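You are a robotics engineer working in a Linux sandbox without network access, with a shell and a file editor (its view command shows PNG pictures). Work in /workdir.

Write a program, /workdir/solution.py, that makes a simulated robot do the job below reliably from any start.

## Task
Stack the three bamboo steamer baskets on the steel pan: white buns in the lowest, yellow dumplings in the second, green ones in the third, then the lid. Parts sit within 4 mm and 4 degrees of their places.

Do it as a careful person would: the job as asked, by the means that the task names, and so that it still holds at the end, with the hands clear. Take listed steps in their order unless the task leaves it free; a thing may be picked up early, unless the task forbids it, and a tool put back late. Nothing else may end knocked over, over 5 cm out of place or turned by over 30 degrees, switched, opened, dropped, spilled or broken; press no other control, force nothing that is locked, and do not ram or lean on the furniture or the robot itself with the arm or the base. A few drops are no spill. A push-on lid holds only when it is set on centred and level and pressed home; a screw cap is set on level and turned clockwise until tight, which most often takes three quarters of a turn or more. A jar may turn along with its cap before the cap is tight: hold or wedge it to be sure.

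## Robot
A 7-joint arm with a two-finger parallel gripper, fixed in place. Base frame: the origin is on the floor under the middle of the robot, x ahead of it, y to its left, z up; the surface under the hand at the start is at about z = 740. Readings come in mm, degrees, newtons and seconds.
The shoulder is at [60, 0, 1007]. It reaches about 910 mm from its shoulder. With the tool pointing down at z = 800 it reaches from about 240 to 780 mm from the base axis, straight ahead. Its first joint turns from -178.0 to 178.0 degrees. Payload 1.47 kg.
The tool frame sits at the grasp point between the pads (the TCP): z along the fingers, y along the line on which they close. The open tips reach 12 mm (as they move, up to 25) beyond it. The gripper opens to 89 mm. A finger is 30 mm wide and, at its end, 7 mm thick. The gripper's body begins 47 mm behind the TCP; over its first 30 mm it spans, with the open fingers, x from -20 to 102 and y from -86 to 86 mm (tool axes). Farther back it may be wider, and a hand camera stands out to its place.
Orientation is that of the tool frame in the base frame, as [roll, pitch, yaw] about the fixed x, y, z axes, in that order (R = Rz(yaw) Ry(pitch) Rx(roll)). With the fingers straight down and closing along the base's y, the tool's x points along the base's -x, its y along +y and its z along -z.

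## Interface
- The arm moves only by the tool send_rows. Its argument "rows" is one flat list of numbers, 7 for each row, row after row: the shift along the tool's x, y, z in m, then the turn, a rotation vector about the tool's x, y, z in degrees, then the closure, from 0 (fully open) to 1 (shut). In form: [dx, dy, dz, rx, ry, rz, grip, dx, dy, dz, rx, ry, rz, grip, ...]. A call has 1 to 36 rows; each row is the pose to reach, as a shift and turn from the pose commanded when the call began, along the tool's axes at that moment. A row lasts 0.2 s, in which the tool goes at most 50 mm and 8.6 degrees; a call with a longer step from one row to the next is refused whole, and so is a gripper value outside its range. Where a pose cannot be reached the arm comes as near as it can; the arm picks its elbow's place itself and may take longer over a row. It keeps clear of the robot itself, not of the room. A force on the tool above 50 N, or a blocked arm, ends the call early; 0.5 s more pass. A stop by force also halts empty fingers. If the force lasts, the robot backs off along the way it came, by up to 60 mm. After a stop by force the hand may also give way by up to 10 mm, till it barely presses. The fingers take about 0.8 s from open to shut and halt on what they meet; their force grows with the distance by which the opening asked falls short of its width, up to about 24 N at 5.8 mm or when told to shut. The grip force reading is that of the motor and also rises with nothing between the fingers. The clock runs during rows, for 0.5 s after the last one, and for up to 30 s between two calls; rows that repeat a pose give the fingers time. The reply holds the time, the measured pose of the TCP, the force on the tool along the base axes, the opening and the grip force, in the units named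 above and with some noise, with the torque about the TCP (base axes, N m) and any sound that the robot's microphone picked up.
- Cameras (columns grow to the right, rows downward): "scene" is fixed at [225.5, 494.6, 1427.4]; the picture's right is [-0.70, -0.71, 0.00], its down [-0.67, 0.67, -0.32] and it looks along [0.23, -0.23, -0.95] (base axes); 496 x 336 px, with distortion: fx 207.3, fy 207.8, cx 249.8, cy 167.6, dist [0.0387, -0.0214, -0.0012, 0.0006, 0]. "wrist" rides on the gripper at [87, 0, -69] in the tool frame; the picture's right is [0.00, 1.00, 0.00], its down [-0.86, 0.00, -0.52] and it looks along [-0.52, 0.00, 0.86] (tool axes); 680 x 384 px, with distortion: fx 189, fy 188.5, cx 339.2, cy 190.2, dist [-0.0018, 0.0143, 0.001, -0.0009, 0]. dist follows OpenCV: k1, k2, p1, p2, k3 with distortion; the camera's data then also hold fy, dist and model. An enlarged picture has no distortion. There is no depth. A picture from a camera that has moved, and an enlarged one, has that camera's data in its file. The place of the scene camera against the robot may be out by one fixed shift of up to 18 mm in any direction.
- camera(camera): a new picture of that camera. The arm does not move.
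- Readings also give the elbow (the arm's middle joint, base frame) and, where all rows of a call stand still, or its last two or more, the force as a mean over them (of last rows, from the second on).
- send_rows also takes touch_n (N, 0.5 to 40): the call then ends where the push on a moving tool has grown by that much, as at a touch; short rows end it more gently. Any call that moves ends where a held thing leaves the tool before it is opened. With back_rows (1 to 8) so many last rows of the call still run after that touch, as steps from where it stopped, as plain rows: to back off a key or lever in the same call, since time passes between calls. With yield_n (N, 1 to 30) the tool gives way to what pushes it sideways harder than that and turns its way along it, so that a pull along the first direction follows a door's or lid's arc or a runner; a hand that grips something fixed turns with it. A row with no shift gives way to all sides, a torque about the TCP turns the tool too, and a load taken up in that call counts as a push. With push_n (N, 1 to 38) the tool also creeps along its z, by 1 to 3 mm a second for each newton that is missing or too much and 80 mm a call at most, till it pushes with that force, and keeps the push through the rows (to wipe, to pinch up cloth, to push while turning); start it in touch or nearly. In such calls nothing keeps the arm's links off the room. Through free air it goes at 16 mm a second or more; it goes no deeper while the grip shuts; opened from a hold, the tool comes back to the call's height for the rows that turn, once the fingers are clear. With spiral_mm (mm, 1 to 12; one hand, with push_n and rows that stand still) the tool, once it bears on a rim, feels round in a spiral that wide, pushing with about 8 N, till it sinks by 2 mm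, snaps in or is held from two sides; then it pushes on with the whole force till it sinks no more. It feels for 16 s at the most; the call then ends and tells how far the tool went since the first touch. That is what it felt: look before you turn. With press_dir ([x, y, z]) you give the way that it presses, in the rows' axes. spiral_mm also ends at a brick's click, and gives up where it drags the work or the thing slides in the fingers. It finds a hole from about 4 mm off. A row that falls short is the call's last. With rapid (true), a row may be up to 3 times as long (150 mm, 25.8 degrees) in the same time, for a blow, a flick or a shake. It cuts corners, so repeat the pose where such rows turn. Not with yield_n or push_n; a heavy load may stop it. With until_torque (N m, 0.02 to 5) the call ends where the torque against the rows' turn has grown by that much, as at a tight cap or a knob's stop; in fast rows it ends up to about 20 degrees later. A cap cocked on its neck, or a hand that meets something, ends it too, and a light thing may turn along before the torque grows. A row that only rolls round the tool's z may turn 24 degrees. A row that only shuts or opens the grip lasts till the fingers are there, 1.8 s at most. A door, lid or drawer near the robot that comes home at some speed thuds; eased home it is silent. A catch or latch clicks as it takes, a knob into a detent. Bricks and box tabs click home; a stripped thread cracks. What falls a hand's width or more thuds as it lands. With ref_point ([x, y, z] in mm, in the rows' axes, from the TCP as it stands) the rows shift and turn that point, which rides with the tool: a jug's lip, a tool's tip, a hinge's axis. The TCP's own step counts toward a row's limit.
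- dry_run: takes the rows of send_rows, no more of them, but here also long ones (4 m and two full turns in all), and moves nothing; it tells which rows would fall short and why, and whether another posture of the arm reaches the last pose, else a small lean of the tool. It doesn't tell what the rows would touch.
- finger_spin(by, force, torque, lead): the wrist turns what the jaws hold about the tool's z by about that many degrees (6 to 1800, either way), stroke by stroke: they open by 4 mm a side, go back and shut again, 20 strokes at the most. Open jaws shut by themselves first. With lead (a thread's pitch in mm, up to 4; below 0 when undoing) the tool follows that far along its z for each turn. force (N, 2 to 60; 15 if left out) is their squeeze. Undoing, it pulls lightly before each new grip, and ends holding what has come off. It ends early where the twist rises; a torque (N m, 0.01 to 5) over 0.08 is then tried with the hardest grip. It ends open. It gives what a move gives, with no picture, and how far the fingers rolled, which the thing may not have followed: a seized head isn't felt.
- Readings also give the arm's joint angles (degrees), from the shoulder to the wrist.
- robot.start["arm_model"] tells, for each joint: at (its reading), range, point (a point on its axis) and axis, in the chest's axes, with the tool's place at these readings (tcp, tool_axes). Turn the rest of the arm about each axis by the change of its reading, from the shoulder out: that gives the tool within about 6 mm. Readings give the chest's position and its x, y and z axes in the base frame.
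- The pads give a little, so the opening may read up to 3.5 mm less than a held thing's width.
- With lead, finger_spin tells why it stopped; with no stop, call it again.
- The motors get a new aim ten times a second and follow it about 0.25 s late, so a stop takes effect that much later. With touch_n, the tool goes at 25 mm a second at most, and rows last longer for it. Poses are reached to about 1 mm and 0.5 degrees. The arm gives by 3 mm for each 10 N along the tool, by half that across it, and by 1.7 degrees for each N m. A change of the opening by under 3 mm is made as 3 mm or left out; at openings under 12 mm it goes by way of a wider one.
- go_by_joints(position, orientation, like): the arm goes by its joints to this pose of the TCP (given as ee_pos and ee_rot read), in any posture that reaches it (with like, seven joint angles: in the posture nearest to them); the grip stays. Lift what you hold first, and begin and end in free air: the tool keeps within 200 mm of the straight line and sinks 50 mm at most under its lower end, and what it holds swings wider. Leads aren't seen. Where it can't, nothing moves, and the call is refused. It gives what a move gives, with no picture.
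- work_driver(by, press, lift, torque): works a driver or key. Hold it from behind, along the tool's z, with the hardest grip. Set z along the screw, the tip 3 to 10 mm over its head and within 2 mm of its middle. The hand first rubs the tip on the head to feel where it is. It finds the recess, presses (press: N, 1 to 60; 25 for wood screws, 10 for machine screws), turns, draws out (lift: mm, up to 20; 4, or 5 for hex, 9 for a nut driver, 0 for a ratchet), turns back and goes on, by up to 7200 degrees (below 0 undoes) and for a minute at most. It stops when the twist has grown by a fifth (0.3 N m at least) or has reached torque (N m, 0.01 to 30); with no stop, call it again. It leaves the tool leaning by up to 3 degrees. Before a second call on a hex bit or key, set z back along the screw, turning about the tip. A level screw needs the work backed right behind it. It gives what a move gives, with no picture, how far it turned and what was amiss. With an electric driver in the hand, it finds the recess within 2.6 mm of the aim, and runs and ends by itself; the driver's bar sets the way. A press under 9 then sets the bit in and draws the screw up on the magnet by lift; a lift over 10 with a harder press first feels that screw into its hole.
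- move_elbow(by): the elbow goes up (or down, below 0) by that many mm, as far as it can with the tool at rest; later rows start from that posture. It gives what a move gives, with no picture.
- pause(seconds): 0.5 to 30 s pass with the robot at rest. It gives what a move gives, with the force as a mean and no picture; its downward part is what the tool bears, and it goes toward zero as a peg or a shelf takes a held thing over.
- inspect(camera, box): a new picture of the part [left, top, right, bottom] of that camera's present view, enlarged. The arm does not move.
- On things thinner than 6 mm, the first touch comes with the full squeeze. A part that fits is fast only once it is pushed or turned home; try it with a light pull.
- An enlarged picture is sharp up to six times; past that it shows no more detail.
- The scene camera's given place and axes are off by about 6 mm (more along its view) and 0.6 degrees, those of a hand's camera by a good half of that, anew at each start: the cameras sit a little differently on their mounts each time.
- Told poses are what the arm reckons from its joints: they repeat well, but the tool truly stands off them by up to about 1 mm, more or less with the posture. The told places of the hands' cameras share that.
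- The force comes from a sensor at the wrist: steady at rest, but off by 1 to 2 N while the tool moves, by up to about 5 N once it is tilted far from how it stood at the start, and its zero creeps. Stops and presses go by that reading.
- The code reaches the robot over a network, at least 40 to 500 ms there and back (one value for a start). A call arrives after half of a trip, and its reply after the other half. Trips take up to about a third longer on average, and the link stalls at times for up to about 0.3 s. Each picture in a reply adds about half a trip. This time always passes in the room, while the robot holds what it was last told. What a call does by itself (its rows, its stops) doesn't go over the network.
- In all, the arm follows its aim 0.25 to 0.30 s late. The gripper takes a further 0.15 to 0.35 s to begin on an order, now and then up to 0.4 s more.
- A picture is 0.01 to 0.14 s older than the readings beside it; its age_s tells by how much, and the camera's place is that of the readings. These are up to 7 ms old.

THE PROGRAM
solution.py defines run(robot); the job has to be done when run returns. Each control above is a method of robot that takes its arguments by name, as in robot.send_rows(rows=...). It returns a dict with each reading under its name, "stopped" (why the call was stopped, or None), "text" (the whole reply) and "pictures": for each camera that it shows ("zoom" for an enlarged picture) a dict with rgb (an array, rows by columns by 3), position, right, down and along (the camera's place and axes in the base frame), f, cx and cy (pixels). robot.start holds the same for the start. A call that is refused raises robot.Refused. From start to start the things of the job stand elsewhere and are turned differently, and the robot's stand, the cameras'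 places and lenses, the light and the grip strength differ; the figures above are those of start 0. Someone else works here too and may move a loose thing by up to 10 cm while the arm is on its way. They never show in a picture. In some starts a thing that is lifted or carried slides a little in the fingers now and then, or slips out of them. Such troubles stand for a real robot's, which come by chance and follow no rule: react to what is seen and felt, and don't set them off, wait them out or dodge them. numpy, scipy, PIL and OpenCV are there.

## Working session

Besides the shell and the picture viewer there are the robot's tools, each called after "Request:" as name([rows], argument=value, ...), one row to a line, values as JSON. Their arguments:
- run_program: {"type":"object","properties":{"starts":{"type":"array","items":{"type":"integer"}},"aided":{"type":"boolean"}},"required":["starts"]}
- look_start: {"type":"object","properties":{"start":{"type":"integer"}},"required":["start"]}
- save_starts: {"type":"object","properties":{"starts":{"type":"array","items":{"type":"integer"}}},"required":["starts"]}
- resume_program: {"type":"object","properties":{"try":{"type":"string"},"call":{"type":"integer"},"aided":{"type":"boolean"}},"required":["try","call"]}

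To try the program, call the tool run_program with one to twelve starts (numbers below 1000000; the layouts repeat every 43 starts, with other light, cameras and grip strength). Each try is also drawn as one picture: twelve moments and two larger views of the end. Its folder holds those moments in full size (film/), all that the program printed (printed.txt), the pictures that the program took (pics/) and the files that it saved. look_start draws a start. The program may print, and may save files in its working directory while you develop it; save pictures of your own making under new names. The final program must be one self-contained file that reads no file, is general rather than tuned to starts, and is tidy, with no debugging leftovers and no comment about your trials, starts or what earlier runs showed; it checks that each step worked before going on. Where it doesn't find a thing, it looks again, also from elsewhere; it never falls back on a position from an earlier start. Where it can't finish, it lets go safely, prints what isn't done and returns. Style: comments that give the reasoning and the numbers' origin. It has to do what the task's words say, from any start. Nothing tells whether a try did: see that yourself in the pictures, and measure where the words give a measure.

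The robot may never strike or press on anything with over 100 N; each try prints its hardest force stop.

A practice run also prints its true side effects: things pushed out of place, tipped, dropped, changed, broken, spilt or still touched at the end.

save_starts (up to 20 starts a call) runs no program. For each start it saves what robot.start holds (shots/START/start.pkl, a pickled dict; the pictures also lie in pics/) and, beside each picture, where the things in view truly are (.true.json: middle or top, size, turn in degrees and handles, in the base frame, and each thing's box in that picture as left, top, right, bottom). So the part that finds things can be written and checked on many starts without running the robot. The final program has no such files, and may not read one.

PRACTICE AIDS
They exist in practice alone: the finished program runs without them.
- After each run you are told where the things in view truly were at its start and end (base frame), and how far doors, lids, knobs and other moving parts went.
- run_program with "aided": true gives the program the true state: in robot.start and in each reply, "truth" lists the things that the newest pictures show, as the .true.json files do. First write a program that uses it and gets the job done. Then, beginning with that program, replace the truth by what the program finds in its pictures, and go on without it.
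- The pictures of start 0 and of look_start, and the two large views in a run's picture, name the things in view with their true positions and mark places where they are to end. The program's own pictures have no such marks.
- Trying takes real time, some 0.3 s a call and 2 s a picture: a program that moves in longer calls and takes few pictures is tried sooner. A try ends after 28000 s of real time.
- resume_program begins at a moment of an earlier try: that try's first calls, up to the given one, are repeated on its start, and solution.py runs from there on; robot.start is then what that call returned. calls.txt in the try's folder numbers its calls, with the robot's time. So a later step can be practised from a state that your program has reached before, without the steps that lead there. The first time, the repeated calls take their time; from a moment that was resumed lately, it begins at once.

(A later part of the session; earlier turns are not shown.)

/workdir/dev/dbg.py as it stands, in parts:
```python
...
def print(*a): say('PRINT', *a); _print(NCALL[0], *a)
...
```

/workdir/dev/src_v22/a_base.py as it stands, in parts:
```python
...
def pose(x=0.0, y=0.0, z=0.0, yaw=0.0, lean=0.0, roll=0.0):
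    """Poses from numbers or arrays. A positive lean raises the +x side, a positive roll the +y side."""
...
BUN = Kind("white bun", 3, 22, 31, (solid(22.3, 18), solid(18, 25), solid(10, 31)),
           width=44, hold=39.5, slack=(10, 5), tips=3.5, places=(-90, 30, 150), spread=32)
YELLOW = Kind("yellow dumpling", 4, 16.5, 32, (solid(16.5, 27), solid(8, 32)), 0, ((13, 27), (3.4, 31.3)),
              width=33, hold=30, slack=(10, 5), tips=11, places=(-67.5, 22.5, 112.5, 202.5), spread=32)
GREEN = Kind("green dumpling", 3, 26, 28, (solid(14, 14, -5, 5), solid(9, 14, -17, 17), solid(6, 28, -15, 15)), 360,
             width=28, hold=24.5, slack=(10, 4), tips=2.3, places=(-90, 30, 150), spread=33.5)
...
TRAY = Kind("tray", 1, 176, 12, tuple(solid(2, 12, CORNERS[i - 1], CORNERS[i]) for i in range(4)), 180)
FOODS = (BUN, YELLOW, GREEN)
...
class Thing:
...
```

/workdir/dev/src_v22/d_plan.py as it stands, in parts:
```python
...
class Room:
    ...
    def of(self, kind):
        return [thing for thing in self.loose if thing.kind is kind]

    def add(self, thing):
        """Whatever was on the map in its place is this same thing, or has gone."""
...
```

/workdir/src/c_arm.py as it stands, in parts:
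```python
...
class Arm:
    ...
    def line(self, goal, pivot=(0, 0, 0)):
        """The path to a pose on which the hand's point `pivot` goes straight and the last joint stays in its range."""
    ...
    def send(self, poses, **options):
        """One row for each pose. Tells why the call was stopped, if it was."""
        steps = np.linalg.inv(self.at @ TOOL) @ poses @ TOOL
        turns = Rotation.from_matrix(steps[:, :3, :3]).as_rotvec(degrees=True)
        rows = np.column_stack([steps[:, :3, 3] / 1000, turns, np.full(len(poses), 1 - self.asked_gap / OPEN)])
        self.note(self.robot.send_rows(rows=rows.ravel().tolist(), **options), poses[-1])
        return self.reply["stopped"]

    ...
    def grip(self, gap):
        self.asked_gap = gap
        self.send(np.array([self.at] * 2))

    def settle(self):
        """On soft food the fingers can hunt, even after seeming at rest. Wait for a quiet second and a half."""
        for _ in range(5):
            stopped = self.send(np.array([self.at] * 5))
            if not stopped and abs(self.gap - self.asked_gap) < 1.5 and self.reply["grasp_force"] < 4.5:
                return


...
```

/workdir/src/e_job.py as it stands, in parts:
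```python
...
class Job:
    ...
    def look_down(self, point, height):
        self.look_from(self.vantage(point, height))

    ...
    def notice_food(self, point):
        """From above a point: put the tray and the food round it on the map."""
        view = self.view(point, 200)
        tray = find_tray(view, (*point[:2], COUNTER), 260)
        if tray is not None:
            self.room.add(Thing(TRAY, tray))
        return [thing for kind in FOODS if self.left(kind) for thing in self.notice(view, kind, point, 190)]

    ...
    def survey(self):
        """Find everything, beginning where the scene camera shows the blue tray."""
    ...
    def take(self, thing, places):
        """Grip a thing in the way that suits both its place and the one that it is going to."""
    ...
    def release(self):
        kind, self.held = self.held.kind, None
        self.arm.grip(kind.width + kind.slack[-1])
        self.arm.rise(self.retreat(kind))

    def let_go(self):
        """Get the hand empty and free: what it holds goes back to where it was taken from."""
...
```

```bash
cd /workdir && cat > dev/e13.py <<'EOF'

def run(robot):
    job=Job(robot); arm=job.arm; out=[]; rng=np.random.default_rng(int(abs(robot.start['ee_pos'][0])*10))
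    np.set_printoptions(precision=1, suppress=True, linewidth=200)
    job.survey()
    job.look_down(job.room.of(TRAY)[0].at[:3,3],320); job.notice_food(job.room.of(TRAY)[0].at[:3,3])
    for kind in FOODS:
        for thing,hold in zip(list(job.room.of(kind)),HOLDS[kind]):
            object.__setattr__(kind,'hold',hold); job.tried=[]
            try: job.take(thing,kind.places)
            except Again as e: out.append(f'{kind.name} {e}'); job.let_go(); continue
            base=arm.at; line=['%.1f/%.1f'%(arm.gap,arm.reply['grasp_force'])]; n=0
            for k in range(CYCLES):
                arm.asked_gap=kind.width+kind.slack[-1]+1
                arm.send(np.array([arm.at]*2)); arm.send(np.array([base@pose(y=rng.uniform(-1.2,1.2))]*2))
                arm.grip(hold); a=(arm.reply['stopped'],arm.gap,arm.reply['grasp_force'])
                arm.send(np.array([arm.at]*7)); b=(arm.reply['stopped'],arm.gap,arm.reply['grasp_force'])
                odd=any(s or abs(g-hold)>1.3 or f>4.5 for s,g,f in (a,b))
                if odd or k%6==0 or k==CYCLES-1: line.append('%d:'%k+'>'.join('%s%.1f/%.1f'%('!'*bool(s),g,f) for s,g,f in (a,b)))
                if odd: arm.settle(); line.append('=%.1f/%.1f'%(arm.gap,arm.reply['grasp_force'])); n+=1
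                if n>1: break
            out.append(f'{kind.name} {hold} events {n} of {k+1}: '+' '.join(line))
            job.room.add(Thing(kind,arm.measured@job.held.at)); job.release()
    print('\n'.join(out))
HOLDS={GREEN:(24.7,24.7,25.65),YELLOW:(30.65,30.65,29.65,29.65),BUN:(40.6,40.6,39.6)}; CYCLES=24
EOF
cat src/a_base.py src/b_vision.py src/c_arm.py src/d_plan.py src/e_job.py dev/e13.py > solution.py
```

```text
(no output)
```

Request:
run_program(starts=[4,5,9], aided=true)

```text
start 4: the program crashed; ended at 84 s after 38 calls; force stops 0; side effects: none; picture: runs/032_start4/film.png
truly, at the start (base frame, mm): steel steamer pan middle [454.0, 489.0, 767.0], turned -7.0 degrees; bamboo basket middle [442.0, 237.0, 768.0], turned -41.0 degrees; pork bun middle [294.0, 728.0, 759.0], turned -63.0 degrees; pork bun middle [368.0, 629.0, 759.0], turned -51.0 degrees; pork bun middle [296.0, 653.0, 759.0], turned -39.0 degrees; bamboo basket middle [596.0, 357.0, 768.0], turned -23.0 degrees; open dumpling middle [229.0, 681.0, 760.0], turned -63.0 degrees; open dumpling middle [303.0, 581.0, 760.0], turned -51.0 degrees; open dumpling middle [176.0, 643.0, 760.0], turned -39.0 degrees; open dumpling middle [237.0, 609.0, 760.0], turned -27.0 degrees; bamboo basket middle [689.0, 177.0, 768.0], turned 64.0 degrees; crescent dumpling middle [238.0, 541.0, 758.0], turned -63.0 degrees; crescent dumpling middle [132.0, 587.0, 758.0], turned -51.0 degrees; crescent dumpling middle [180.0, 516.0, 758.0], turned -39.0 degrees; woven steamer lid middle [310.0, 367.0, 766.0], turned 139.0 degrees; blue dim sum tray middle [246.0, 616.0, 746.0], turned -53.0 degrees
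truly, at the end (base frame, mm): steel steamer pan middle [454.0, 489.0, 767.0], turned -7.0 degrees; bamboo basket middle [442.0, 237.0, 768.0], turned -41.0 degrees; pork bun middle [294.0, 728.0, 759.0], turned -63.0 degrees; pork bun middle [368.0, 629.0, 759.0], turned -51.0 degrees; pork bun middle [296.0, 653.0, 759.0], turned -39.0 degrees; bamboo basket middle [596.0, 357.0, 768.0], turned -23.0 degrees; open dumpling middle [229.0, 681.0, 760.0], turned -63.0 degrees; open dumpling middle [303.0, 581.0, 760.0], turned -51.0 degrees; open dumpling middle [176.0, 643.0, 760.0], turned -39.0 degrees; open dumpling middle [237.0, 609.0, 760.0], turned -27.0 degrees; bamboo basket middle [689.0, 177.0, 768.0], turned 64.0 degrees; crescent dumpling middle [238.0, 541.0, 758.0], turned -63.0 degrees; crescent dumpling middle [132.0, 587.0, 758.0], turned -51.0 degrees; crescent dumpling middle [180.0, 516.0, 758.0], turned -39.0 degrees; woven steamer lid middle [310.0, 367.0, 766.0], turned 139.0 degrees; blue dim sum tray middle [246.0, 616.0, 746.0], turned -53.0 degrees
Traceback (most recent call last):
  File "solution.py", line 1320, in run
    try: job.take(thing,kind.places)
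         ~~~~~~~~^^^^^^^^^^^^^^^^^^^
  File "solution.py", line 1210, in take
    raise Trouble(f"there is no way to grip the {kind.name}")
<run_path>.Trouble: there is no way to grip the white bun

start 5: the program crashed; ended at 57 s after 30 calls; force stops 0; side effects: none; picture: runs/032_start5/film.png
truly, at the start (base frame, mm): steel steamer pan middle [419.0, 383.0, 767.0], turned -7.0 degrees; bamboo basket middle [422.0, 139.0, 768.0], turned -45.0 degrees; pork bun middle [216.0, 635.0, 759.0], turned -53.0 degrees; pork bun middle [307.0, 551.0, 759.0], turned -41.0 degrees; pork bun middle [232.0, 562.0, 759.0], turned -29.0 degrees; bamboo basket middle [556.0, 252.0, 768.0], turned -20.0 degrees; open dumpling middle [162.0, 576.0, 760.0], turned -53.0 degrees; open dumpling middle [253.0, 492.0, 760.0], turned -41.0 degrees; open dumpling middle [116.0, 530.0, 760.0], turned -29.0 degrees; open dumpling middle [182.0, 507.0, 760.0], turned -17.0 degrees; bamboo basket middle [625.0, 29.0, 768.0], turned 135.0 degrees; crescent dumpling middle [196.0, 441.0, 758.0], turned -53.0 degrees; crescent dumpling middle [83.0, 466.0, 758.0], turned -41.0 degrees; crescent dumpling middle [143.0, 405.0, 758.0], turned -29.0 degrees; woven steamer lid middle [259.0, 292.0, 766.0], turned 136.0 degrees; red gift box right inner wall middle [-11.0, 626.0, 741.0], turned to 0.0 degrees (shut 90.0, open 0.0)
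truly, at the end (base frame, mm): steel steamer pan middle [419.0, 383.0, 767.0], turned -7.0 degrees; bamboo basket middle [422.0, 139.0, 768.0], turned -45.0 degrees; pork bun middle [216.0, 635.0, 759.0], turned -53.0 degrees; pork bun middle [307.0, 551.0, 759.0], turned -41.0 degrees; pork bun middle [232.0, 562.0, 759.0], turned -29.0 degrees; bamboo basket middle [556.0, 252.0, 768.0], turned -20.0 degrees; open dumpling middle [162.0, 576.0, 760.0], turned -53.0 degrees; open dumpling middle [253.0, 492.0, 760.0], turned -41.0 degrees; open dumpling middle [116.0, 530.0, 760.0], turned -29.0 degrees; open dumpling middle [182.0, 507.0, 760.0], turned -17.0 degrees; bamboo basket middle [625.0, 29.0, 768.0], turned 135.0 degrees; crescent dumpling middle [196.0, 441.0, 758.0], turned -53.0 degrees; crescent dumpling middle [83.0, 466.0, 758.0], turned -41.0 degrees; crescent dumpling middle [143.0, 405.0, 758.0], turned -29.0 degrees; woven steamer lid middle [259.0, 292.0, 766.0], turned 136.0 degrees; blue dim sum tray middle [190.0, 516.0, 746.0], turned -43.0 degrees
truly, parts that move: red gift box right inner wall turns from 90 (shut) to 0 (open) degrees: 0 at the start, 0 to 0 on the way, 0 at the end
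Traceback (most recent call last):
  File "solution.py", line 1320, in run
    try: job.take(thing,kind.places)
         ~~~~~~~~^^^^^^^^^^^^^^^^^^^
  File "solution.py", line 1210, in take
    raise Trouble(f"there is no way to grip the {kind.name}")
<run_path>.Trouble: there is no way to grip the white bun

start 9: the program crashed; ended at 65 s after 36 calls; force stops 0; side effects: none; picture: runs/032_start9/film.png
truly, at the start (base frame, mm): steel steamer pan middle [419.0, 454.0, 767.0], turned -7.0 degrees; bamboo basket middle [425.0, 188.0, 768.0], turned -47.0 degrees; pork bun middle [243.0, 661.0, 759.0], turned -70.0 degrees; pork bun middle [305.0, 553.0, 759.0], turned -58.0 degrees; pork bun middle [237.0, 585.0, 759.0], turned -46.0 degrees; bamboo basket middle [563.0, 312.0, 768.0], turned -10.0 degrees; open dumpling middle [174.0, 621.0, 760.0], turned -70.0 degrees; open dumpling middle [236.0, 513.0, 760.0], turned -58.0 degrees; open dumpling middle [116.0, 590.0, 760.0], turned -46.0 degrees; open dumpling middle [173.0, 549.0, 760.0], turned -34.0 degrees; bamboo basket middle [644.0, 112.0, 768.0], turned 51.0 degrees; crescent dumpling middle [166.0, 481.0, 758.0], turned -70.0 degrees; crescent dumpling middle [66.0, 539.0, 758.0], turned -58.0 degrees; crescent dumpling middle [105.0, 463.0, 758.0], turned -46.0 degrees; woven steamer lid middle [289.0, 324.0, 766.0], turned 142.0 degrees; dim sum leaflet middle [598.0, 632.0, 873.0], turned -47.0 degrees
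truly, at the end (base frame, mm): steel steamer pan middle [419.0, 454.0, 767.0], turned -7.0 degrees; bamboo basket middle [425.0, 188.0, 768.0], turned -47.0 degrees; pork bun middle [243.0, 661.0, 759.0], turned -70.0 degrees; pork bun middle [305.0, 553.0, 759.0], turned -58.0 degrees; pork bun middle [237.0, 585.0, 759.0], turned -46.0 degrees; bamboo basket middle [563.0, 312.0, 768.0], turned -10.0 degrees; open dumpling middle [174.0, 621.0, 760.0], turned -70.0 degrees; open dumpling middle [236.0, 513.0, 760.0], turned -58.0 degrees; open dumpling middle [116.0, 590.0, 760.0], turned -46.0 degrees; open dumpling middle [173.0, 549.0, 760.0], turned -34.0 degrees; bamboo basket middle [644.0, 112.0, 768.0], turned 51.0 degrees; crescent dumpling middle [166.0, 481.0, 758.0], turned -70.0 degrees; crescent dumpling middle [66.0, 539.0, 758.0], turned -58.0 degrees; crescent dumpling middle [105.0, 463.0, 758.0], turned -46.0 degrees; woven steamer lid middle [303.0, 267.0, 766.0], turned 140.0 degrees; blue dim sum tray middle [183.0, 555.0, 746.0], turned -60.0 degrees
Traceback (most recent call last):
  File "solution.py", line 1320, in run
    try: job.take(thing,kind.places)
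         ~~~~~~~~^^^^^^^^^^^^^^^^^^^
  File "solution.py", line 1210, in take
    raise Trouble(f"there is no way to grip the {kind.name}")
<run_path>.Trouble: there is no way to grip the white bun
```

```bash
cd /workdir && sed -i 's/^    job.survey()$/    job.survey(); job.putting_costs=lambda k,p,w,t=None:(None,np.zeros((1,len(w))))/' dev/e13.py && cat src/a_base.py src/b_vision.py src/c_arm.py src/d_plan.py src/e_job.py dev/e13.py > solution.py
```

```text
(no output)
```

Request:
run_program(starts=[4,5,9], aided=true)

```text
start 4: the program ran to its end; ended at 1105 s after 530 calls; force stops 0; side effects: ds jiao2 broken; picture: runs/033_start4/film.png
truly, at the start (base frame, mm): steel steamer pan middle [454.0, 489.0, 767.0], turned -7.0 degrees; bamboo basket middle [442.0, 237.0, 768.0], turned -41.0 degrees; pork bun middle [294.0, 728.0, 759.0], turned -63.0 degrees; pork bun middle [368.0, 629.0, 759.0], turned -51.0 degrees; pork bun middle [296.0, 653.0, 759.0], turned -39.0 degrees; bamboo basket middle [596.0, 357.0, 768.0], turned -23.0 degrees; open dumpling middle [229.0, 681.0, 760.0], turned -63.0 degrees; open dumpling middle [303.0, 581.0, 760.0], turned -51.0 degrees; open dumpling middle [176.0, 643.0, 760.0], turned -39.0 degrees; open dumpling middle [237.0, 609.0, 760.0], turned -27.0 degrees; bamboo basket middle [689.0, 177.0, 768.0], turned 64.0 degrees; crescent dumpling middle [238.0, 541.0, 758.0], turned -63.0 degrees; crescent dumpling middle [132.0, 587.0, 758.0], turned -51.0 degrees; crescent dumpling middle [180.0, 516.0, 758.0], turned -39.0 degrees; woven steamer lid middle [310.0, 367.0, 766.0], turned 139.0 degrees; blue dim sum tray middle [246.0, 616.0, 746.0], turned -53.0 degrees
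truly, at the end (base frame, mm): steel steamer pan middle [454.0, 489.0, 767.0], turned -7.0 degrees; bamboo basket middle [442.0, 237.0, 768.0], turned -41.0 degrees; pork bun middle [296.0, 731.0, 759.0], turned -67.0 degrees; pork bun middle [368.0, 629.0, 759.0], turned -52.0 degrees; pork bun middle [297.0, 653.0, 759.0], turned -43.0 degrees; bamboo basket middle [596.0, 357.0, 768.0], turned -23.0 degrees; open dumpling middle [230.0, 681.0, 760.0], turned -58.0 degrees; open dumpling middle [326.0, 602.0, 760.0], turned -56.0 degrees; open dumpling middle [177.0, 643.0, 760.0], turned -43.0 degrees; open dumpling middle [239.0, 609.0, 760.0], turned -28.0 degrees; bamboo basket middle [689.0, 177.0, 768.0], turned 64.0 degrees; crescent dumpling middle [240.0, 542.0, 758.0], turned -63.0 degrees; crescent dumpling middle [133.0, 586.0, 758.0], turned -48.0 degrees; crescent dumpling middle [182.0, 517.0, 758.0], turned -37.0 degrees; woven steamer lid middle [310.0, 367.0, 766.0], turned 139.0 degrees; blue dim sum tray middle [246.0, 616.0, 746.0], turned -53.0 degrees
white bun 40.6 events 2 of 5: 39.6/1.3 0:41.0/1.1>40.7/1.1 2:!40.7/0.7>40.7/0.9 =40.7/0.5 4:!40.7/0.3>40.7/1.5 =40.7/0.7
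white bun 40.6 events 2 of 2: 41.0/1.1 0:!41.0/0.7>41.0/0.8 =41.0/1.2 1:!38.2/18.6>41.0/1.0 =41.0/1.5
white bun 39.6 events 2 of 11: 40.3/1.1 0:40.0/2.2>40.0/1.9 6:40.3/1.6>40.3/2.2 9:34.6/12.1>!40.0/0.8 =40.0/1.0 10:!49.0/0.1>40.0/1.2 =40.0/1.0
yellow dumpling it is no longer where it was
yellow dumpling 30.65 events 1 of 24: 31.3/0.9 0:!30.2/0.1>31.0/1.2 =31.0/0.9 6:30.2/0.6>31.0/1.4 12:31.0/1.0>30.2/0.8 18:30.2/1.0>30.2/1.0 23:31.3/0.3>31.3/0.1
yellow dumpling 29.65 events 2 of 4: 29.9/1.8 0:30.2/1.5>30.2/1.7 1:!29.9/0.6>29.5/1.3 =29.5/0.6 3:!33.1/0.0>29.5/0.7 =29.5/1.0
yellow dumpling 29.65 events 2 of 4: 30.2/2.0 0:!36.0/1.6>30.2/0.8 =30.2/0.8 3:!29.5/0.0>29.5/0.8 =29.9/0.5
green dumpling 24.7 events 1 of 24: 25.6/1.3 0:25.2/2.2>25.2/1.2 1:!24.8/0.1>!24.8/0.1 =24.8/0.1 6:24.8/0.0>24.8/0.0 12:24.8/0.1>24.8/0.0 18:24.8/0.1>24.8/0.2 23:25.2/0.0>24.8/0.1
green dumpling 24.7 events 2 of 3: 25.6/1.6 0:25.2/1.7>25.2/1.4 1:25.6/1.3>!28.4/0.1 =25.2/1.6 2:!25.6/1.7>25.6/1.9 =25.6/1.5
green dumpling 25.65 events 0 of 24: 25.6/0.5 0:25.6/0.1>25.6/0.0 6:25.9/0.1>25.9/0.1 12:25.9/0.0>25.9/0.0 18:25.9/0.0>25.9/0.1 23:25.9/0.0>25.9/0.1

start 5: the program ran to its end; ended at 1150 s after 719 calls; force stops 0; side effects: none; picture: runs/033_start5/film.png
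truly, at the start (base frame, mm): steel steamer pan middle [419.0, 383.0, 767.0], turned -7.0 degrees; bamboo basket middle [422.0, 139.0, 768.0], turned -45.0 degrees; pork bun middle [216.0, 635.0, 759.0], turned -53.0 degrees; pork bun middle [307.0, 551.0, 759.0], turned -41.0 degrees; pork bun middle [232.0, 562.0, 759.0], turned -29.0 degrees; bamboo basket middle [556.0, 252.0, 768.0], turned -20.0 degrees; open dumpling middle [162.0, 576.0, 760.0], turned -53.0 degrees; open dumpling middle [253.0, 492.0, 760.0], turned -41.0 degrees; open dumpling middle [116.0, 530.0, 760.0], turned -29.0 degrees; open dumpling middle [182.0, 507.0, 760.0], turned -17.0 degrees; bamboo basket middle [625.0, 29.0, 768.0], turned 135.0 degrees; crescent dumpling middle [196.0, 441.0, 758.0], turned -53.0 degrees; crescent dumpling middle [83.0, 466.0, 758.0], turned -41.0 degrees; crescent dumpling middle [143.0, 405.0, 758.0], turned -29.0 degrees; woven steamer lid middle [259.0, 292.0, 766.0], turned 136.0 degrees; red gift box right inner wall middle [-11.0, 626.0, 741.0], turned to 0.0 degrees (shut 90.0, open 0.0)
truly, at the end (base frame, mm): steel steamer pan middle [419.0, 383.0, 767.0], turned -7.0 degrees; bamboo basket middle [422.0, 139.0, 768.0], turned -45.0 degrees; pork bun middle [215.0, 634.0, 759.0], turned -60.0 degrees; pork bun middle [308.0, 551.0, 759.0], turned -40.0 degrees; pork bun middle [232.0, 562.0, 759.0], turned -30.0 degrees; bamboo basket middle [556.0, 252.0, 768.0], turned -20.0 degrees; open dumpling middle [161.0, 577.0, 760.0], turned -47.0 degrees; open dumpling middle [251.0, 492.0, 760.0], turned -42.0 degrees; open dumpling middle [116.0, 530.0, 760.0], turned -30.0 degrees; open dumpling middle [182.0, 508.0, 760.0], turned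 -18.0 degrees; bamboo basket middle [625.0, 29.0, 768.0], turned 135.0 degrees; crescent dumpling middle [197.0, 439.0, 758.0], turned -50.0 degrees; crescent dumpling middle [84.0, 465.0, 758.0], turned -38.0 degrees; crescent dumpling middle [145.0, 406.0, 758.0], turned -26.0 degrees; woven steamer lid middle [259.0, 292.0, 766.0], turned 136.0 degrees; blue dim sum tray middle [190.0, 516.0, 746.0], turned -43.0 degrees
truly, parts that move: red gift box right inner wall turns from 90 (shut) to 0 (open) degrees: 0 at the start, 0 to 0 on the way, 0 at the end
white bun 40.6 events 2 of 6: 40.9/0.2 0:40.9/0.9>40.9/1.2 4:!41.2/1.0>40.9/0.1 =40.9/0.4 5:!45.5/2.1>41.2/0.3 =41.2/0.1
white bun 40.6 events 2 of 2: 41.2/1.6 0:!43.2/10.1>41.2/1.3 =41.2/1.2 1:!50.5/0.0>41.2/1.2 =41.2/0.4
white bun 39.6 events 2 of 14: 40.3/1.3 0:40.3/1.3>40.3/0.7 6:40.3/1.7>40.3/1.2 8:40.3/0.5>!42.3/2.2 =40.0/1.6 12:40.0/1.6>40.0/1.1 13:!43.2/0.0>40.0/1.5 =40.0/0.4
yellow dumpling 30.65 events 2 of 4: 31.3/1.9 0:!31.3/0.1>31.3/0.6 =31.3/0.1 3:!30.7/0.0>30.7/0.2 =30.7/0.6
yellow dumpling 30.65 events 1 of 24: 30.7/0.9 0:31.3/0.1>31.3/1.0 3:!30.7/0.2>30.4/0.5 =30.4/0.5 6:31.3/0.7>31.3/0.4 12:30.4/0.4>30.4/0.1 18:30.7/0.3>30.7/0.5 23:31.3/0.7>31.3/0.4
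yellow dumpling 29.65 events 2 of 2: 30.4/0.7 0:!30.4/0.4>30.4/0.5 =30.4/0.3 1:!30.4/1.0>29.6/0.5 =29.6/0.4
yellow dumpling 29.65 events 1 of 24: 30.4/1.5 0:29.9/2.0>29.9/1.7 1:30.4/1.7>!29.6/0.0 =29.9/0.3 6:29.9/0.0>29.9/0.0 12:29.9/0.1>29.9/0.1 18:29.9/0.0>29.9/0.0 23:29.9/0.0>29.9/0.0
green dumpling 24.7 events 0 of 24: 24.9/0.3 0:25.2/0.6>25.2/0.3 6:25.2/0.2>25.2/1.0 12:25.2/0.3>25.2/0.2 18:25.2/0.4>25.2/0.2 23:24.9/0.2>24.9/0.8
green dumpling 24.7 events 1 of 24: 25.5/2.0 0:25.5/1.8>25.2/2.1 2:21.5/14.0>!25.2/0.1 =25.2/0.8 6:25.2/0.5>25.2/0.6 12:25.2/0.3>25.2/0.3 18:24.9/0.7>24.9/1.0 23:24.9/0.3>24.9/0.7
green dumpling 25.65 events 1 of 24: 26.1/0.7 0:!26.1/0.1>26.4/0.5 =26.4/0.0 6:26.4/0.8>26.4/0.4 12:25.5/0.8>25.5/0.2 18:25.5/0.8>25.5/0.9 23:25.5/0.8>25.5/0.8

start 9: the program ran to its end; ended at 1495 s after 885 calls; force stops 0; side effects: ds mai0 broken; ds mai2 broken; ds jiao0 broken; picture: runs/033_start9/film.png
truly, at the start (base frame, mm): steel steamer pan middle [419.0, 454.0, 767.0], turned -7.0 degrees; bamboo basket middle [425.0, 188.0, 768.0], turned -47.0 degrees; pork bun middle [243.0, 661.0, 759.0], turned -70.0 degrees; pork bun middle [305.0, 553.0, 759.0], turned -58.0 degrees; pork bun middle [237.0, 585.0, 759.0], turned -46.0 degrees; bamboo basket middle [563.0, 312.0, 768.0], turned -10.0 degrees; open dumpling middle [174.0, 621.0, 760.0], turned -70.0 degrees; open dumpling middle [236.0, 513.0, 760.0], turned -58.0 degrees; open dumpling middle [116.0, 590.0, 760.0], turned -46.0 degrees; open dumpling middle [173.0, 549.0, 760.0], turned -34.0 degrees; bamboo basket middle [644.0, 112.0, 768.0], turned 51.0 degrees; crescent dumpling middle [166.0, 481.0, 758.0], turned -70.0 degrees; crescent dumpling middle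 [66.0, 539.0, 758.0], turned -58.0 degrees; crescent dumpling middle [105.0, 463.0, 758.0], turned -46.0 degrees; woven steamer lid middle [289.0, 324.0, 766.0], turned 142.0 degrees; dim sum leaflet middle [598.0, 632.0, 873.0], turned -47.0 degrees
truly, at the end (base frame, mm): steel steamer pan middle [419.0, 454.0, 767.0], turned -7.0 degrees; bamboo basket middle [425.0, 188.0, 768.0], turned -47.0 degrees; pork bun middle [242.0, 661.0, 759.0], turned -75.0 degrees; pork bun middle [306.0, 554.0, 759.0], turned -60.0 degrees; pork bun middle [236.0, 586.0, 759.0], turned -46.0 degrees; bamboo basket middle [563.0, 312.0, 768.0], turned -10.0 degrees; open dumpling middle [174.0, 621.0, 760.0], turned -72.0 degrees; open dumpling middle [233.0, 514.0, 760.0], turned -64.0 degrees; open dumpling middle [115.0, 589.0, 760.0], turned -39.0 degrees; open dumpling middle [171.0, 549.0, 760.0], turned -28.0 degrees; bamboo basket middle [644.0, 112.0, 768.0], turned 51.0 degrees; crescent dumpling middle [167.0, 481.0, 758.0], turned -68.0 degrees; crescent dumpling middle [66.0, 538.0, 758.0], turned -56.0 degrees; crescent dumpling middle [107.0, 463.0, 758.0], turned -44.0 degrees; woven steamer lid middle [289.0, 324.0, 766.0], turned 142.0 degrees; blue dim sum tray middle [183.0, 555.0, 746.0], turned -60.0 degrees
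white bun 40.6 events 2 of 4: 40.8/1.3 0:!41.1/1.0>41.1/1.2 =41.1/0.6 3:!41.1/0.9>41.1/0.8 =41.1/0.7
white bun 40.6 events 2 of 10: 40.5/1.0 0:40.5/1.3>40.5/1.4 6:!40.8/0.7>40.8/1.0 =40.8/0.7 9:!40.5/0.5>40.8/0.8 =40.8/0.3
white bun 39.6 events 2 of 7: 40.5/1.0 0:40.0/1.5>40.0/1.0 1:!40.8/1.2>!40.5/0.8 =40.5/0.9 6:!40.5/1.0>40.5/0.1 =40.5/0.4
yellow dumpling 30.65 events 1 of 24: 30.8/0.9 0:29.9/2.1>29.9/1.4 1:!30.8/0.0>30.8/0.5 =30.8/0.6 6:30.8/0.0>30.8/0.1 12:31.3/0.1>31.3/0.0 18:31.3/0.1>31.3/0.1 23:31.3/0.0>31.3/0.1
yellow dumpling 30.65 events 1 of 24: 29.9/1.1 0:!30.8/0.1>31.3/1.0 =31.3/0.5 6:31.3/0.1>31.3/0.1 12:31.3/0.0>31.3/0.0 18:31.3/0.1>31.3/0.0 23:31.3/0.2>31.3/0.1
yellow dumpling 29.65 events 1 of 24: 29.6/2.1 0:!29.9/0.1>30.4/0.2 =30.4/1.2 6:29.6/0.2>29.6/0.6 12:29.6/0.1>29.6/0.1 18:29.6/0.4>29.6/1.2 23:29.9/0.1>29.9/0.1
yellow dumpling 29.65 events 1 of 24: 30.4/0.9 0:29.6/1.2>29.6/0.3 2:!29.9/0.1>30.4/0.6 =30.4/0.5 6:29.9/0.6>29.9/0.3 12:30.4/0.4>30.4/0.4 18:30.4/0.5>30.4/0.3 23:30.4/1.0>30.4/0.7
green dumpling 24.7 events 1 of 24: 25.2/2.1 0:24.8/2.4>24.8/2.3 5:!24.5/0.1>24.5/0.1 =24.8/0.3 6:24.8/0.5>24.8/0.5 12:25.2/0.0>25.2/0.1 18:25.2/0.1>25.2/0.0 23:25.2/0.0>25.2/0.0
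green dumpling 24.7 events 1 of 24: 25.2/1.2 0:24.8/1.3>24.8/1.7 2:!24.0/0.1>24.5/0.9 =24.5/0.2 6:24.8/0.2>24.8/0.4 12:24.8/0.1>24.8/0.1 18:24.8/0.1>24.8/0.1 23:24.8/0.1>24.8/0.1
green dumpling 25.65 events 0 of 24: 25.7/0.0 0:25.7/0.1>25.7/0.0 6:26.0/0.1>26.0/0.0 12:26.0/0.0>26.0/0.0 18:26.0/0.0>26.0/0.1 23:26.0/0.2>26.0/0.1
```

```bash
cd /workdir && cat dev/e12.py; cat runs/031_start4/printed.txt | head -40; cat runs/031_start4/trace.txt | head -40; grep -n "hold=" dev/src_v22/a_base.py dev/src_v21/a_base.py; head -c 1500 runs/033_start4/calls.txt; grep -h STOP runs/022*/trace.txt runs/021*/trace.txt | cut -c1-220 | head -30
```

```text
def run(robot):
    job=Job(robot); arm=job.arm; out=[]
    def R(*rs,**k):
        t0=arm.reply['time_s']; r=robot.send_rows(rows=[float(x) for dz,rz,g in rs for x in (0,0,dz/1000,0,0,rz,1-g/OPEN)],**k); arm.note(r); arm.asked_gap=rs[-1][2]
        return '%s%.1f/%.1f'%('!'*bool(r['stopped']),r['finger_gap'],r['grasp_force'])
    for wide,hs in ((38,np.arange(23,27.1,.15)),(33.3,np.arange(23,27.1,.15)),(43,np.arange(28.5,32,.15)),(54,np.arange(38,42,.15))):
        line=[]
        for h in hs: R((0,0,wide)); line.append('%.2f:%s'%(h,R((0,0,h)).split('/')[0]))
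        out.append(f'from {wide}: '+' '.join(line))
    job.room.widen(np.array([300,330,740]) + 200 * unit(np.arange(0, 360, 30)))
    job.look_down(np.array([300,330,740.]),320); t=[t for t in robot.camera(camera='wrist')['truth'] if 'lid' in t['name']][0]
    hand=pose(*t['centre'][:2],740+33+24.8,55); arm.asked_gap=45; job.travel(raised(hand,40)); arm.follow([arm.line(hand)],10); R((0,0,0)); R((0,0,40))
    line=[]
    for h in np.arange(25.2,23.3,-.1):
        line.append('%.1f:'%h)
        for i in range(2): R((0,0,38)); R((0,0,h)); line.append(R((0,0,h),(0,0,h)))
    out.append('knob '+' '.join(line))
    for h1,h2 in ((24.6,24.0),(24.6,23.6),(24.6,23.3),(25.6,24.6),(25.6,24.2)):
        R((0,0,38)); out.append(f'{h1} then {h2}: '+' '.join([R((0,0,h1)),R((0,0,h2)),R((0,0,h2),(0,0,h2))]))
    for h2 in (24.3,24.6,25.0,25.5,26,26.5):
        R((0,0,38)); out.append(f'23.6 then {h2}: '+' '.join([R((0,0,23.6)),R((0,0,h2)),R((0,0,h2),(0,0,h2))]))
    R((0,0,45)); arm.rise(50)
    open('trace.txt','w').write('\n'.join(out)+'\n')
from 38: 23.00:23.8 23.15:23.8 23.30:23.8 23.45:23.8 23.60:23.8 23.75:23.8 23.90:23.8 24.05:24.5 24.20:24.5 24.35:24.5 24.50:24.5 24.65:24.5 24.80:24.5 24.95:24.5 25.10:25.6 25.25:25.6 25.40:25.6 25.55:25.6 25.70:25.6 25.85:25.6 26.00:26.3 26.15:26.3 26.30:26.3 26.45:26.3 26.60:26.3 26.75:26.3 26.90:26.3 27.05:27.7
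from 33.3: 23.00:23.8 23.15:23.8 23.30:23.8 23.45:23.8 23.60:23.8 23.75:23.8 23.90:23.8 24.05:24.5 24.20:24.5 24.35:24.5 24.50:24.5 24.65:24.5 24.80:24.5 24.95:25.6 25.10:25.6 25.25:25.6 25.40:25.6 25.55:25.6 25.70:25.6 25.85:25.6 26.00:26.3 26.15:26.3 26.30:26.3 26.45:26.3 26.60:26.3 26.75:26.3 26.90:26.3 27.05:27.7
from 43: 28.50:28.4 28.65:28.4 28.80:28.4 28.95:29.5 29.10:29.5 29.25:29.5 29.40:29.5 29.55:29.5 29.70:29.5 29.85:29.5 30.00:30.2 30.15:30.2 30.30:30.2 30.45:30.2 30.60:30.2 30.75:30.2 30.90:30.2 31.05:31.7 31.20:31.7 31.35:31.7 31.50:31.7 31.65:31.7 31.80:31.7 31.95:32.4
from 54: 38.00:38.5 38.15:38.5 38.30:38.5 38.45:38.5 38.60:38.5 38.75:38.5 38.90:39.2 39.05:39.2 39.20:39.2 39.35:39.2 39.50:39.2 39.65:39.2 39.80:39.2 39.95:40.3 40.10:40.3 40.25:40.3 40.40:40.3 40.55:40.3 40.70:40.3 40.85:40.3 41.00:41.0 41.15:41.0 41.30:41.0 41.45:41.0 41.60:41.0 41.75:41.0 41.90:42.5
knob 25.2: 25.6/1.0 25.6/0.1 25.1: 25.6/2.1 25.6/0.8 25.0: 25.6/2.0 25.6/0.7 24.9: 25.6/2.2 25.6/0.9 24.8: 25.6/2.1 25.6/2.8 24.7: 25.6/2.4 25.6/2.9 24.6: 25.6/2.8 25.6/3.2 24.5: 25.6/2.3 25.6/2.1 24.4: 25.6/2.4 !34.6/0.9 24.3: 25.6/26.8 25.6/27.4 24.2: 25.6/26.9 25.6/27.2 24.1: 25.6/16.9 25.6/17.4 24.0: 25.6/17.1 25.6/17.8 23.9: 25.6/17.3 25.6/17.2 23.8: 25.6/17.3 25.6/17.6 23.7: 25.6/17.4 25.6/17.0 23.6: 25.6/17.6 25.6/17.3 23.5: 25.6/17.8 25.6/17.1 23.4: 25.6/17.3 25.6/17.9
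24.6 then 24.0: 25.6/2.0 25.6/14.3 25.6/14.9
24.6 then 23.6: 25.6/1.8 25.6/17.2 25.6/16.1
24.6 then 23.3: 25.6/2.2 25.6/16.4 25.6/16.7
25.6 then 24.6: 25.6/0.0 !25.6/2.4 25.6/2.5
25.6 then 24.2: 25.6/0.4 25.6/26.3 25.6/26.6
23.6 then 24.3: 25.6/17.9 25.6/16.9 25.6/26.6
23.6 then 24.6: 25.6/17.1 25.6/3.0 25.6/3.5
23.6 then 25.0: 25.6/17.1 25.6/1.0 25.6/1.1
23.6 then 25.5: 25.6/17.2 25.6/1.1 25.6/0.8
23.6 then 26: 25.6/17.7 25.6/0.1 25.6/0.2
23.6 then 26.5: 25.6/16.8 26.3/0.0 26.3/0.1
dev/src_v22/a_base.py:118:           width=44, hold=39.5, slack=(10, 5), tips=3.5, places=(-90, 30, 150), spread=32)
dev/src_v22/a_base.py:120:              width=33, hold=30, slack=(10, 5), tips=11, places=(-67.5, 22.5, 112.5, 202.5), spread=32)
dev/src_v22/a_base.py:122:             width=28, hold=24.5, slack=(10, 4), tips=2.3, places=(-90, 30, 150), spread=33.5)
dev/src_v21/a_base.py:118:           width=44, hold=40.5, slack=(10, 5), tips=3.5, places=(-90, 30, 150), spread=32)
dev/src_v21/a_base.py:120:              width=33, hold=30.6, slack=(10, 5), tips=11, places=(-67.5, 22.5, 112.5, 202.5), spread=32)
dev/src_v21/a_base.py:122:             width=28, hold=24.5, slack=(10, 4), tips=2.3, places=(-90, 30, 150), spread=33.5)
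1 4.6 s send_rows
2 5.1 s camera
3 6.2 s inspect
4 7.3 s inspect
5 8.3 s inspect
6 12.2 s send_rows
7 12.7 s camera
8 14.2 s inspect
9 15.2 s inspect
10 18.3 s send_rows
11 18.8 s camera
12 20.1 s inspect
13 21.3 s inspect
14 22.1 s inspect
15 25.0 s send_rows
16 25.6 s camera
17 27.3 s inspect
18 31.0 s send_rows
19 38.0 s send_rows
20 40.6 s send_rows
21 46.3 s send_rows
22 46.8 s inspect
23 52.4 s send_rows
24 52.9 s inspect
25 58.4 s send_rows
26 59.0 s inspect
27 64.6 s send_rows
28 65.1 s inspect
29 68.8 s send_rows
30 69.3 s inspect
31 73.5 s send_rows
32 74.0 s camera
33 77.8 s send_rows
34 78.3 s inspect
35 81.6 s send_rows
36 82.1 s inspect
37 86.6 s send_rows
38 87.1 s inspect
39 90.8 s send_rows
40 96.2 s send_rows
41 99.1 s send_rows
42 101.2 s send_rows
43 103.0 s send_rows
44 104.4 s send_rows
45 106.2 s send_rows
46 108.7 s send_rows
47 110.6 s send_rows
48 112.0 s send_rows
49 113.8 s send_rows
50 116.3 s send_rows
51 118.2 s send_rows
52 119.6 s send_rows
53 122.2 s send_rows
54 124.7 s send_rows
55 126.7 s send_rows
56 128.6 s send_rows
57 130.0 s send_rows
58 132.1 s send_rows
59 134.5 s send_rows
60 136.4 s send_rows
61 137.9 s send_rows
62 140.4 s send_rows
63 142.9 s send_rows
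64 144.9 s send_rows
65 146.6 s send_rows
66 149.0 s send_rows
67 155.4 s send_rows
68 155.9 s inspect
69 159.6 s send_rows
70 165.0 s send_rows
71 167.1 s send_rows
72 169.2 s send_rows
73 170.9 s send_rows
74 172.5 s send_rows
75 174.9 s send_rows
76 177.4 s send_rows
77 179.4 s97 STOP stopped in row 2: the held thing left the tool; the commanded pose is now the measured one [-0.1, 0.1, -0.3] 39.9
114 STOP stopped in row 2: the held thing left the tool; the commanded pose is now the measured one [-0.3, 0.0, 0.0] 40.5
142 STOP stopped in row 2: the held thing left the tool; the commanded pose is now the measured one [-0.2, 0.2, -0.5] 39.2
159 STOP stopped in row 2: the held thing left the tool; the commanded pose is now the measured one [-0.3, 0.4, -0.4] 30.4
176 STOP stopped in row 2: the held thing left the tool; the commanded pose is now the measured one [-0.4, 0.4, -0.5] 39.6
215 STOP stopped in row 2: the held thing left the tool; the commanded pose is now the measured one [-0.5, 0.4, -0.5] 24.8
164 STOP stopped in row 2: the held thing left the tool; the commanded pose is now the measured one [0.3, 0.1, 0.0] 26.4
56 STOP stopped in row 2: the held thing left the tool; the commanded pose is now the measured one [0.1, -0.2, 0.2] 42.5
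73 STOP stopped in row 2: the held thing left the tool; the commanded pose is now the measured one [0.0, -0.4, 0.5] 40.3
91 STOP stopped in row 2: the held thing left the tool; the commanded pose is now the measured one [0.1, -0.2, 0.2] 38.9
131 STOP stopped in row 1: the held thing left the tool; the commanded pose is now the measured one [0.1, -0.4, 0.2] 29.9
240 STOP stopped in row 2: the held thing left the tool; the commanded pose is now the measured one [0.2, -0.4, 0.1] 29.9
271 STOP stopped in row 2: the held thing left the tool; the commanded pose is now the measured one [0.3, -0.5, 0.5] 24.8
172 STOP stopped in row 2: the held thing left the tool; the commanded pose is now the measured one [-0.3, 0.2, 0.8] 30.4
255 STOP stopped in row 6: the held thing left the tool; the commanded pose is now the measured one [0.1, 0.9, -0.1] 20.3
266 STOP stopped in row 2: the held thing left the tool; the commanded pose is now the measured one [0.2, 0.4, 0.2] 24.9
308 STOP stopped in row 2: the held thing left the tool; the commanded pose is now the measured one [0.1, 0.5, 0.2] 24.9
176 STOP stopped in row 2: the held thing left the tool; the commanded pose is now the measured one [0.2, 0.5, 0.4] 33.6
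49 STOP stopped in row 2: the held thing left the tool; the commanded pose is now the measured one [0.2, 0.2, -0.2] 40.3
67 STOP stopped in row 1: the held thing left the tool; the commanded pose is now the measured one [0.1, -0.1, 0.5] 41.2
84 STOP stopped in row 2: the held thing left the tool; the commanded pose is now the measured one [0.0, -0.1, 0.0] 39.7
137 STOP stopped in row 2: the held thing left the tool; the commanded pose is now the measured one [0.2, -0.1, 0.0] 30.4
174 STOP stopped in row 30: the held thing left the tool; the commanded pose is now the measured one [0.0, 0.3, 0.0] 30.4
185 STOP stopped in row 2: the held thing left the tool; the commanded pose is now the measured one [0.2, 0.1, 0.1] 36.5
186 STOP stopped in row 2: the held thing left the tool; the commanded pose is now the measured one [0.3, 0.1, -0.1] 29.9
224 STOP stopped in row 2: the held thing left the tool; the commanded pose is now the measured one [0.2, 0.2, 0.2] 24.4
258 STOP stopped in row 22: the held thing left the tool; the commanded pose is now the measured one [0.7, 0.5, 0.8] 24.9
278 STOP stopped in row 2: the held thing left the tool; the commanded pose is now the measured one [0.3, -0.2, 0.2] 30.4
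58 STOP stopped in row 2: the held thing left the tool; the commanded pose is now the measured one [0.1, 0.1, -0.5] 40.0
75 STOP stopped in row 2: the held thing left the tool; the commanded pose is now the measured one [0.2, -0.3, -0.6] 40.5
```

```bash
cd /workdir && for r in runs/024_start1 runs/025_start5; do echo $r; cut -c1-150 $r/trace.txt | head -62; done
```

```text
runs/024_start1
24.5 25.2/1.6 25.2/2.3 25.2/2.1 | up [0. 0. 6.] tilt 1 turn 0
24.5 24.3/3.0 24.3/2.6 24.3/2.7 | up [1. 0. 6.] tilt 0 turn 0
24.5 24.3/3.0 24.3/2.6 24.3/2.4 | up [1. 1. 6.] tilt 0 turn 1
24.5 25.2/2.0 25.2/1.8 25.2/1.7 | up [0. 0. 6.] tilt 1 turn 0
24.5 24.9/2.7 24.9/2.3 24.9/2.5 | up [1. 1. 6.] tilt 1 turn 0
24.5 25.2/2.0 25.2/1.9 25.2/2.0 | up [0. 0. 6.] tilt 0 turn 0
24.5 !24.3/0.0 24.3/0.1 24.3/0.1 | up [0. 0. 6.] tilt 0 turn 1
24.5 24.3/0.2 24.3/0.1 24.3/1.2 | up [0. 0. 6.] tilt 0 turn 0
24.5 24.9/0.3 24.9/0.5 24.9/0.8 | up [1. 1. 7.] tilt 0 turn 0
24.5 24.9/0.6 24.9/0.2 24.9/0.4 | up [0. 0. 6.] tilt 0 turn 0
24.5 24.9/0.2 24.9/0.9 24.9/0.2 | up [1. 0. 6.] tilt 0 turn 0
24.5 24.9/0.3 24.9/0.3 24.9/0.0 | up [0. 0. 6.] tilt 1 turn 1
24.5 25.2/0.0 25.2/0.7 25.2/0.3 | up [1. 0. 6.] tilt 0 turn 0
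24.5 25.2/0.1 25.2/0.7 25.2/0.6 | up [1. 0. 6.] tilt 0 turn 0
24.5 24.3/0.9 24.3/0.9 24.3/0.6 | up [0. 1. 5.] tilt 0 turn 0
24.5 24.3/0.9 24.3/0.2 24.3/0.4 | up [0. 0. 5.] tilt 0 turn 0
24.5 24.3/0.4 24.3/0.0 24.3/0.2 | up [0. 0. 6.] tilt 0 turn 0
24.5 24.9/0.4 24.9/0.3 24.9/0.2 | up [0. 1. 6.] tilt 1 turn 0
24.5 24.9/0.2 24.9/0.1 24.9/0.0 | up [1. 0. 6.] tilt 1 turn 0
24.5 24.9/0.2 24.9/0.9 24.9/0.6 | up [1. 1. 7.] tilt 2 turn 0
25.3 25.5/1.0 25.5/1.4 25.5/1.3 | up [1. 0. 6.] tilt 1 turn 0
25.3 25.2/2.0 25.2/2.4 25.2/1.6 | up [-1.  1.  6.] tilt 0 turn 0
25.3 25.2/2.0 25.2/1.9 25.2/1.3 | up [0. 0. 6.] tilt 0 turn 0
25.3 25.5/1.1 25.5/0.8 25.5/1.6 | up [1. 0. 6.] tilt 1 turn 0
25.3 25.2/2.2 25.2/2.0 25.2/1.9 | up [1. 1. 6.] tilt 1 turn 0
25.3 25.2/1.8 25.5/1.6 25.2/1.9 | up [1. 0. 6.] tilt 1 turn 0
25.3 26.1/1.3 26.1/1.3 26.1/1.4 | up [0. 0. 6.] tilt 1 turn 0
25.3 25.2/2.3 25.2/1.7 25.2/2.4 | up [1. 0. 5.] tilt 0 turn 0
25.3 25.2/1.5 25.2/2.3 25.2/2.0 | up [0. 0. 5.] tilt 0 turn 0
25.3 25.5/1.2 25.5/0.7 25.5/0.7 | up [1. 1. 6.] tilt 1 turn 0
25.3 25.2/1.9 25.5/1.7 25.2/1.6 | up [1. 0. 6.] tilt 0 turn 1
25.3 25.5/0.9 25.5/1.3 25.5/1.2 | up [0. 1. 6.] tilt 2 turn 0
25.3 25.2/2.0 25.2/1.9 25.2/1.6 | up [1. 0. 6.] tilt 1 turn 0
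25.3 25.2/2.1 25.5/2.2 25.2/1.6 | up [0. 0. 6.] tilt 0 turn 0
25.3 25.5/1.1 25.5/1.7 25.5/1.5 | up [0. 1. 6.] tilt 0 turn 0
25.3 25.2/2.0 25.2/2.0 25.2/1.9 | up [1. 0. 6.] tilt 0 turn 0
25.3 25.2/2.0 25.2/2.0 25.2/1.9 | up [0. 0. 6.] tilt 0 turn 0
25.3 25.2/1.7 25.2/1.6 25.2/1.9 | up [1. 0. 5.] tilt 0 turn 1
25.3 25.2/1.6 25.2/1.8 25.2/1.9 | up [0. 0. 6.] tilt 0 turn 0
25.3 25.5/1.3 25.5/0.9 25.5/0.9 | up [0. 0. 7.] tilt 1 turn 0
26.0 !26.1/0.1 26.1/0.1 26.1/0.1 | up [0. 1. 0.] tilt 0 turn 0
26.0 26.1/0.0 26.1/0.1 26.1/0.0 | up [0. 0. 0.] tilt 0 turn 0
26.0 26.1/0.1 26.1/0.1 26.1/0.1 | up [0. 0. 0.] tilt 0 turn 1
26.0 26.1/0.0 26.1/0.0 26.1/0.0 | up [0. 0. 0.] tilt 0 turn 0
26.0 26.1/0.2 26.1/0.1 26.1/0.1 | up [0. 0. 0.] tilt 0 turn 0
26.0 26.1/0.0 26.1/0.1 26.1/0.2 | up [0. 0. 0.] tilt 0 turn 0
26.0 26.1/0.2 26.1/0.1 26.1/0.1 | up [0. 0. 0.] tilt 0 turn 0
26.0 26.1/0.2 26.1/0.1 26.1/0.1 | up [0. 0. 0.] tilt 0 turn 0
26.0 26.1/0.1 26.1/0.1 26.1/0.0 | up [0. 0. 0.] tilt 0 turn 0
26.0 26.1/0.1 26.1/0.1 26.1/0.1 | up [0. 0. 0.] tilt 0 turn 1
26.0 26.1/0.1 26.1/0.0 26.1/0.0 | up [0. 0. 0.] tilt 0 turn 0
26.0 26.1/0.0 26.1/0.0 26.1/0.1 | up [0. 0. 0.] tilt 0 turn 0
26.0 26.1/0.1 26.1/0.2 26.1/0.0 | up [0. 0. 0.] tilt 0 turn 0
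26.0 26.1/0.0 26.1/0.0 26.1/0.0 | up [0. 1. 0.] tilt 0 turn 0
26.0 26.1/0.1 26.1/0.0 26.1/0.0 | up [0. 0. 0.] tilt 0 turn 0
26.0 26.1/0.1 26.1/0.0 26.1/0.1 | up [0. 0. 0.] tilt 0 turn 0
26.0 26.1/0.1 26.1/0.0 26.1/0.0 | up [0. 0. 0.] tilt 0 turn 1
26.0 26.1/0.1 26.1/0.1 26.1/0.1 | up [0. 0. 0.] tilt 0 turn 1
26.0 26.1/0.0 26.1/0.1 26.1/0.1 | up [0. 0. 0.] tilt 0 turn 0
26.0 26.1/0.0 26.1/0.0 26.1/0.1 | up [0. 0. 0.] tilt 0 turn 0
runs/025_start5cut: runs/025_start5/trace.txt: No such file or directory
```

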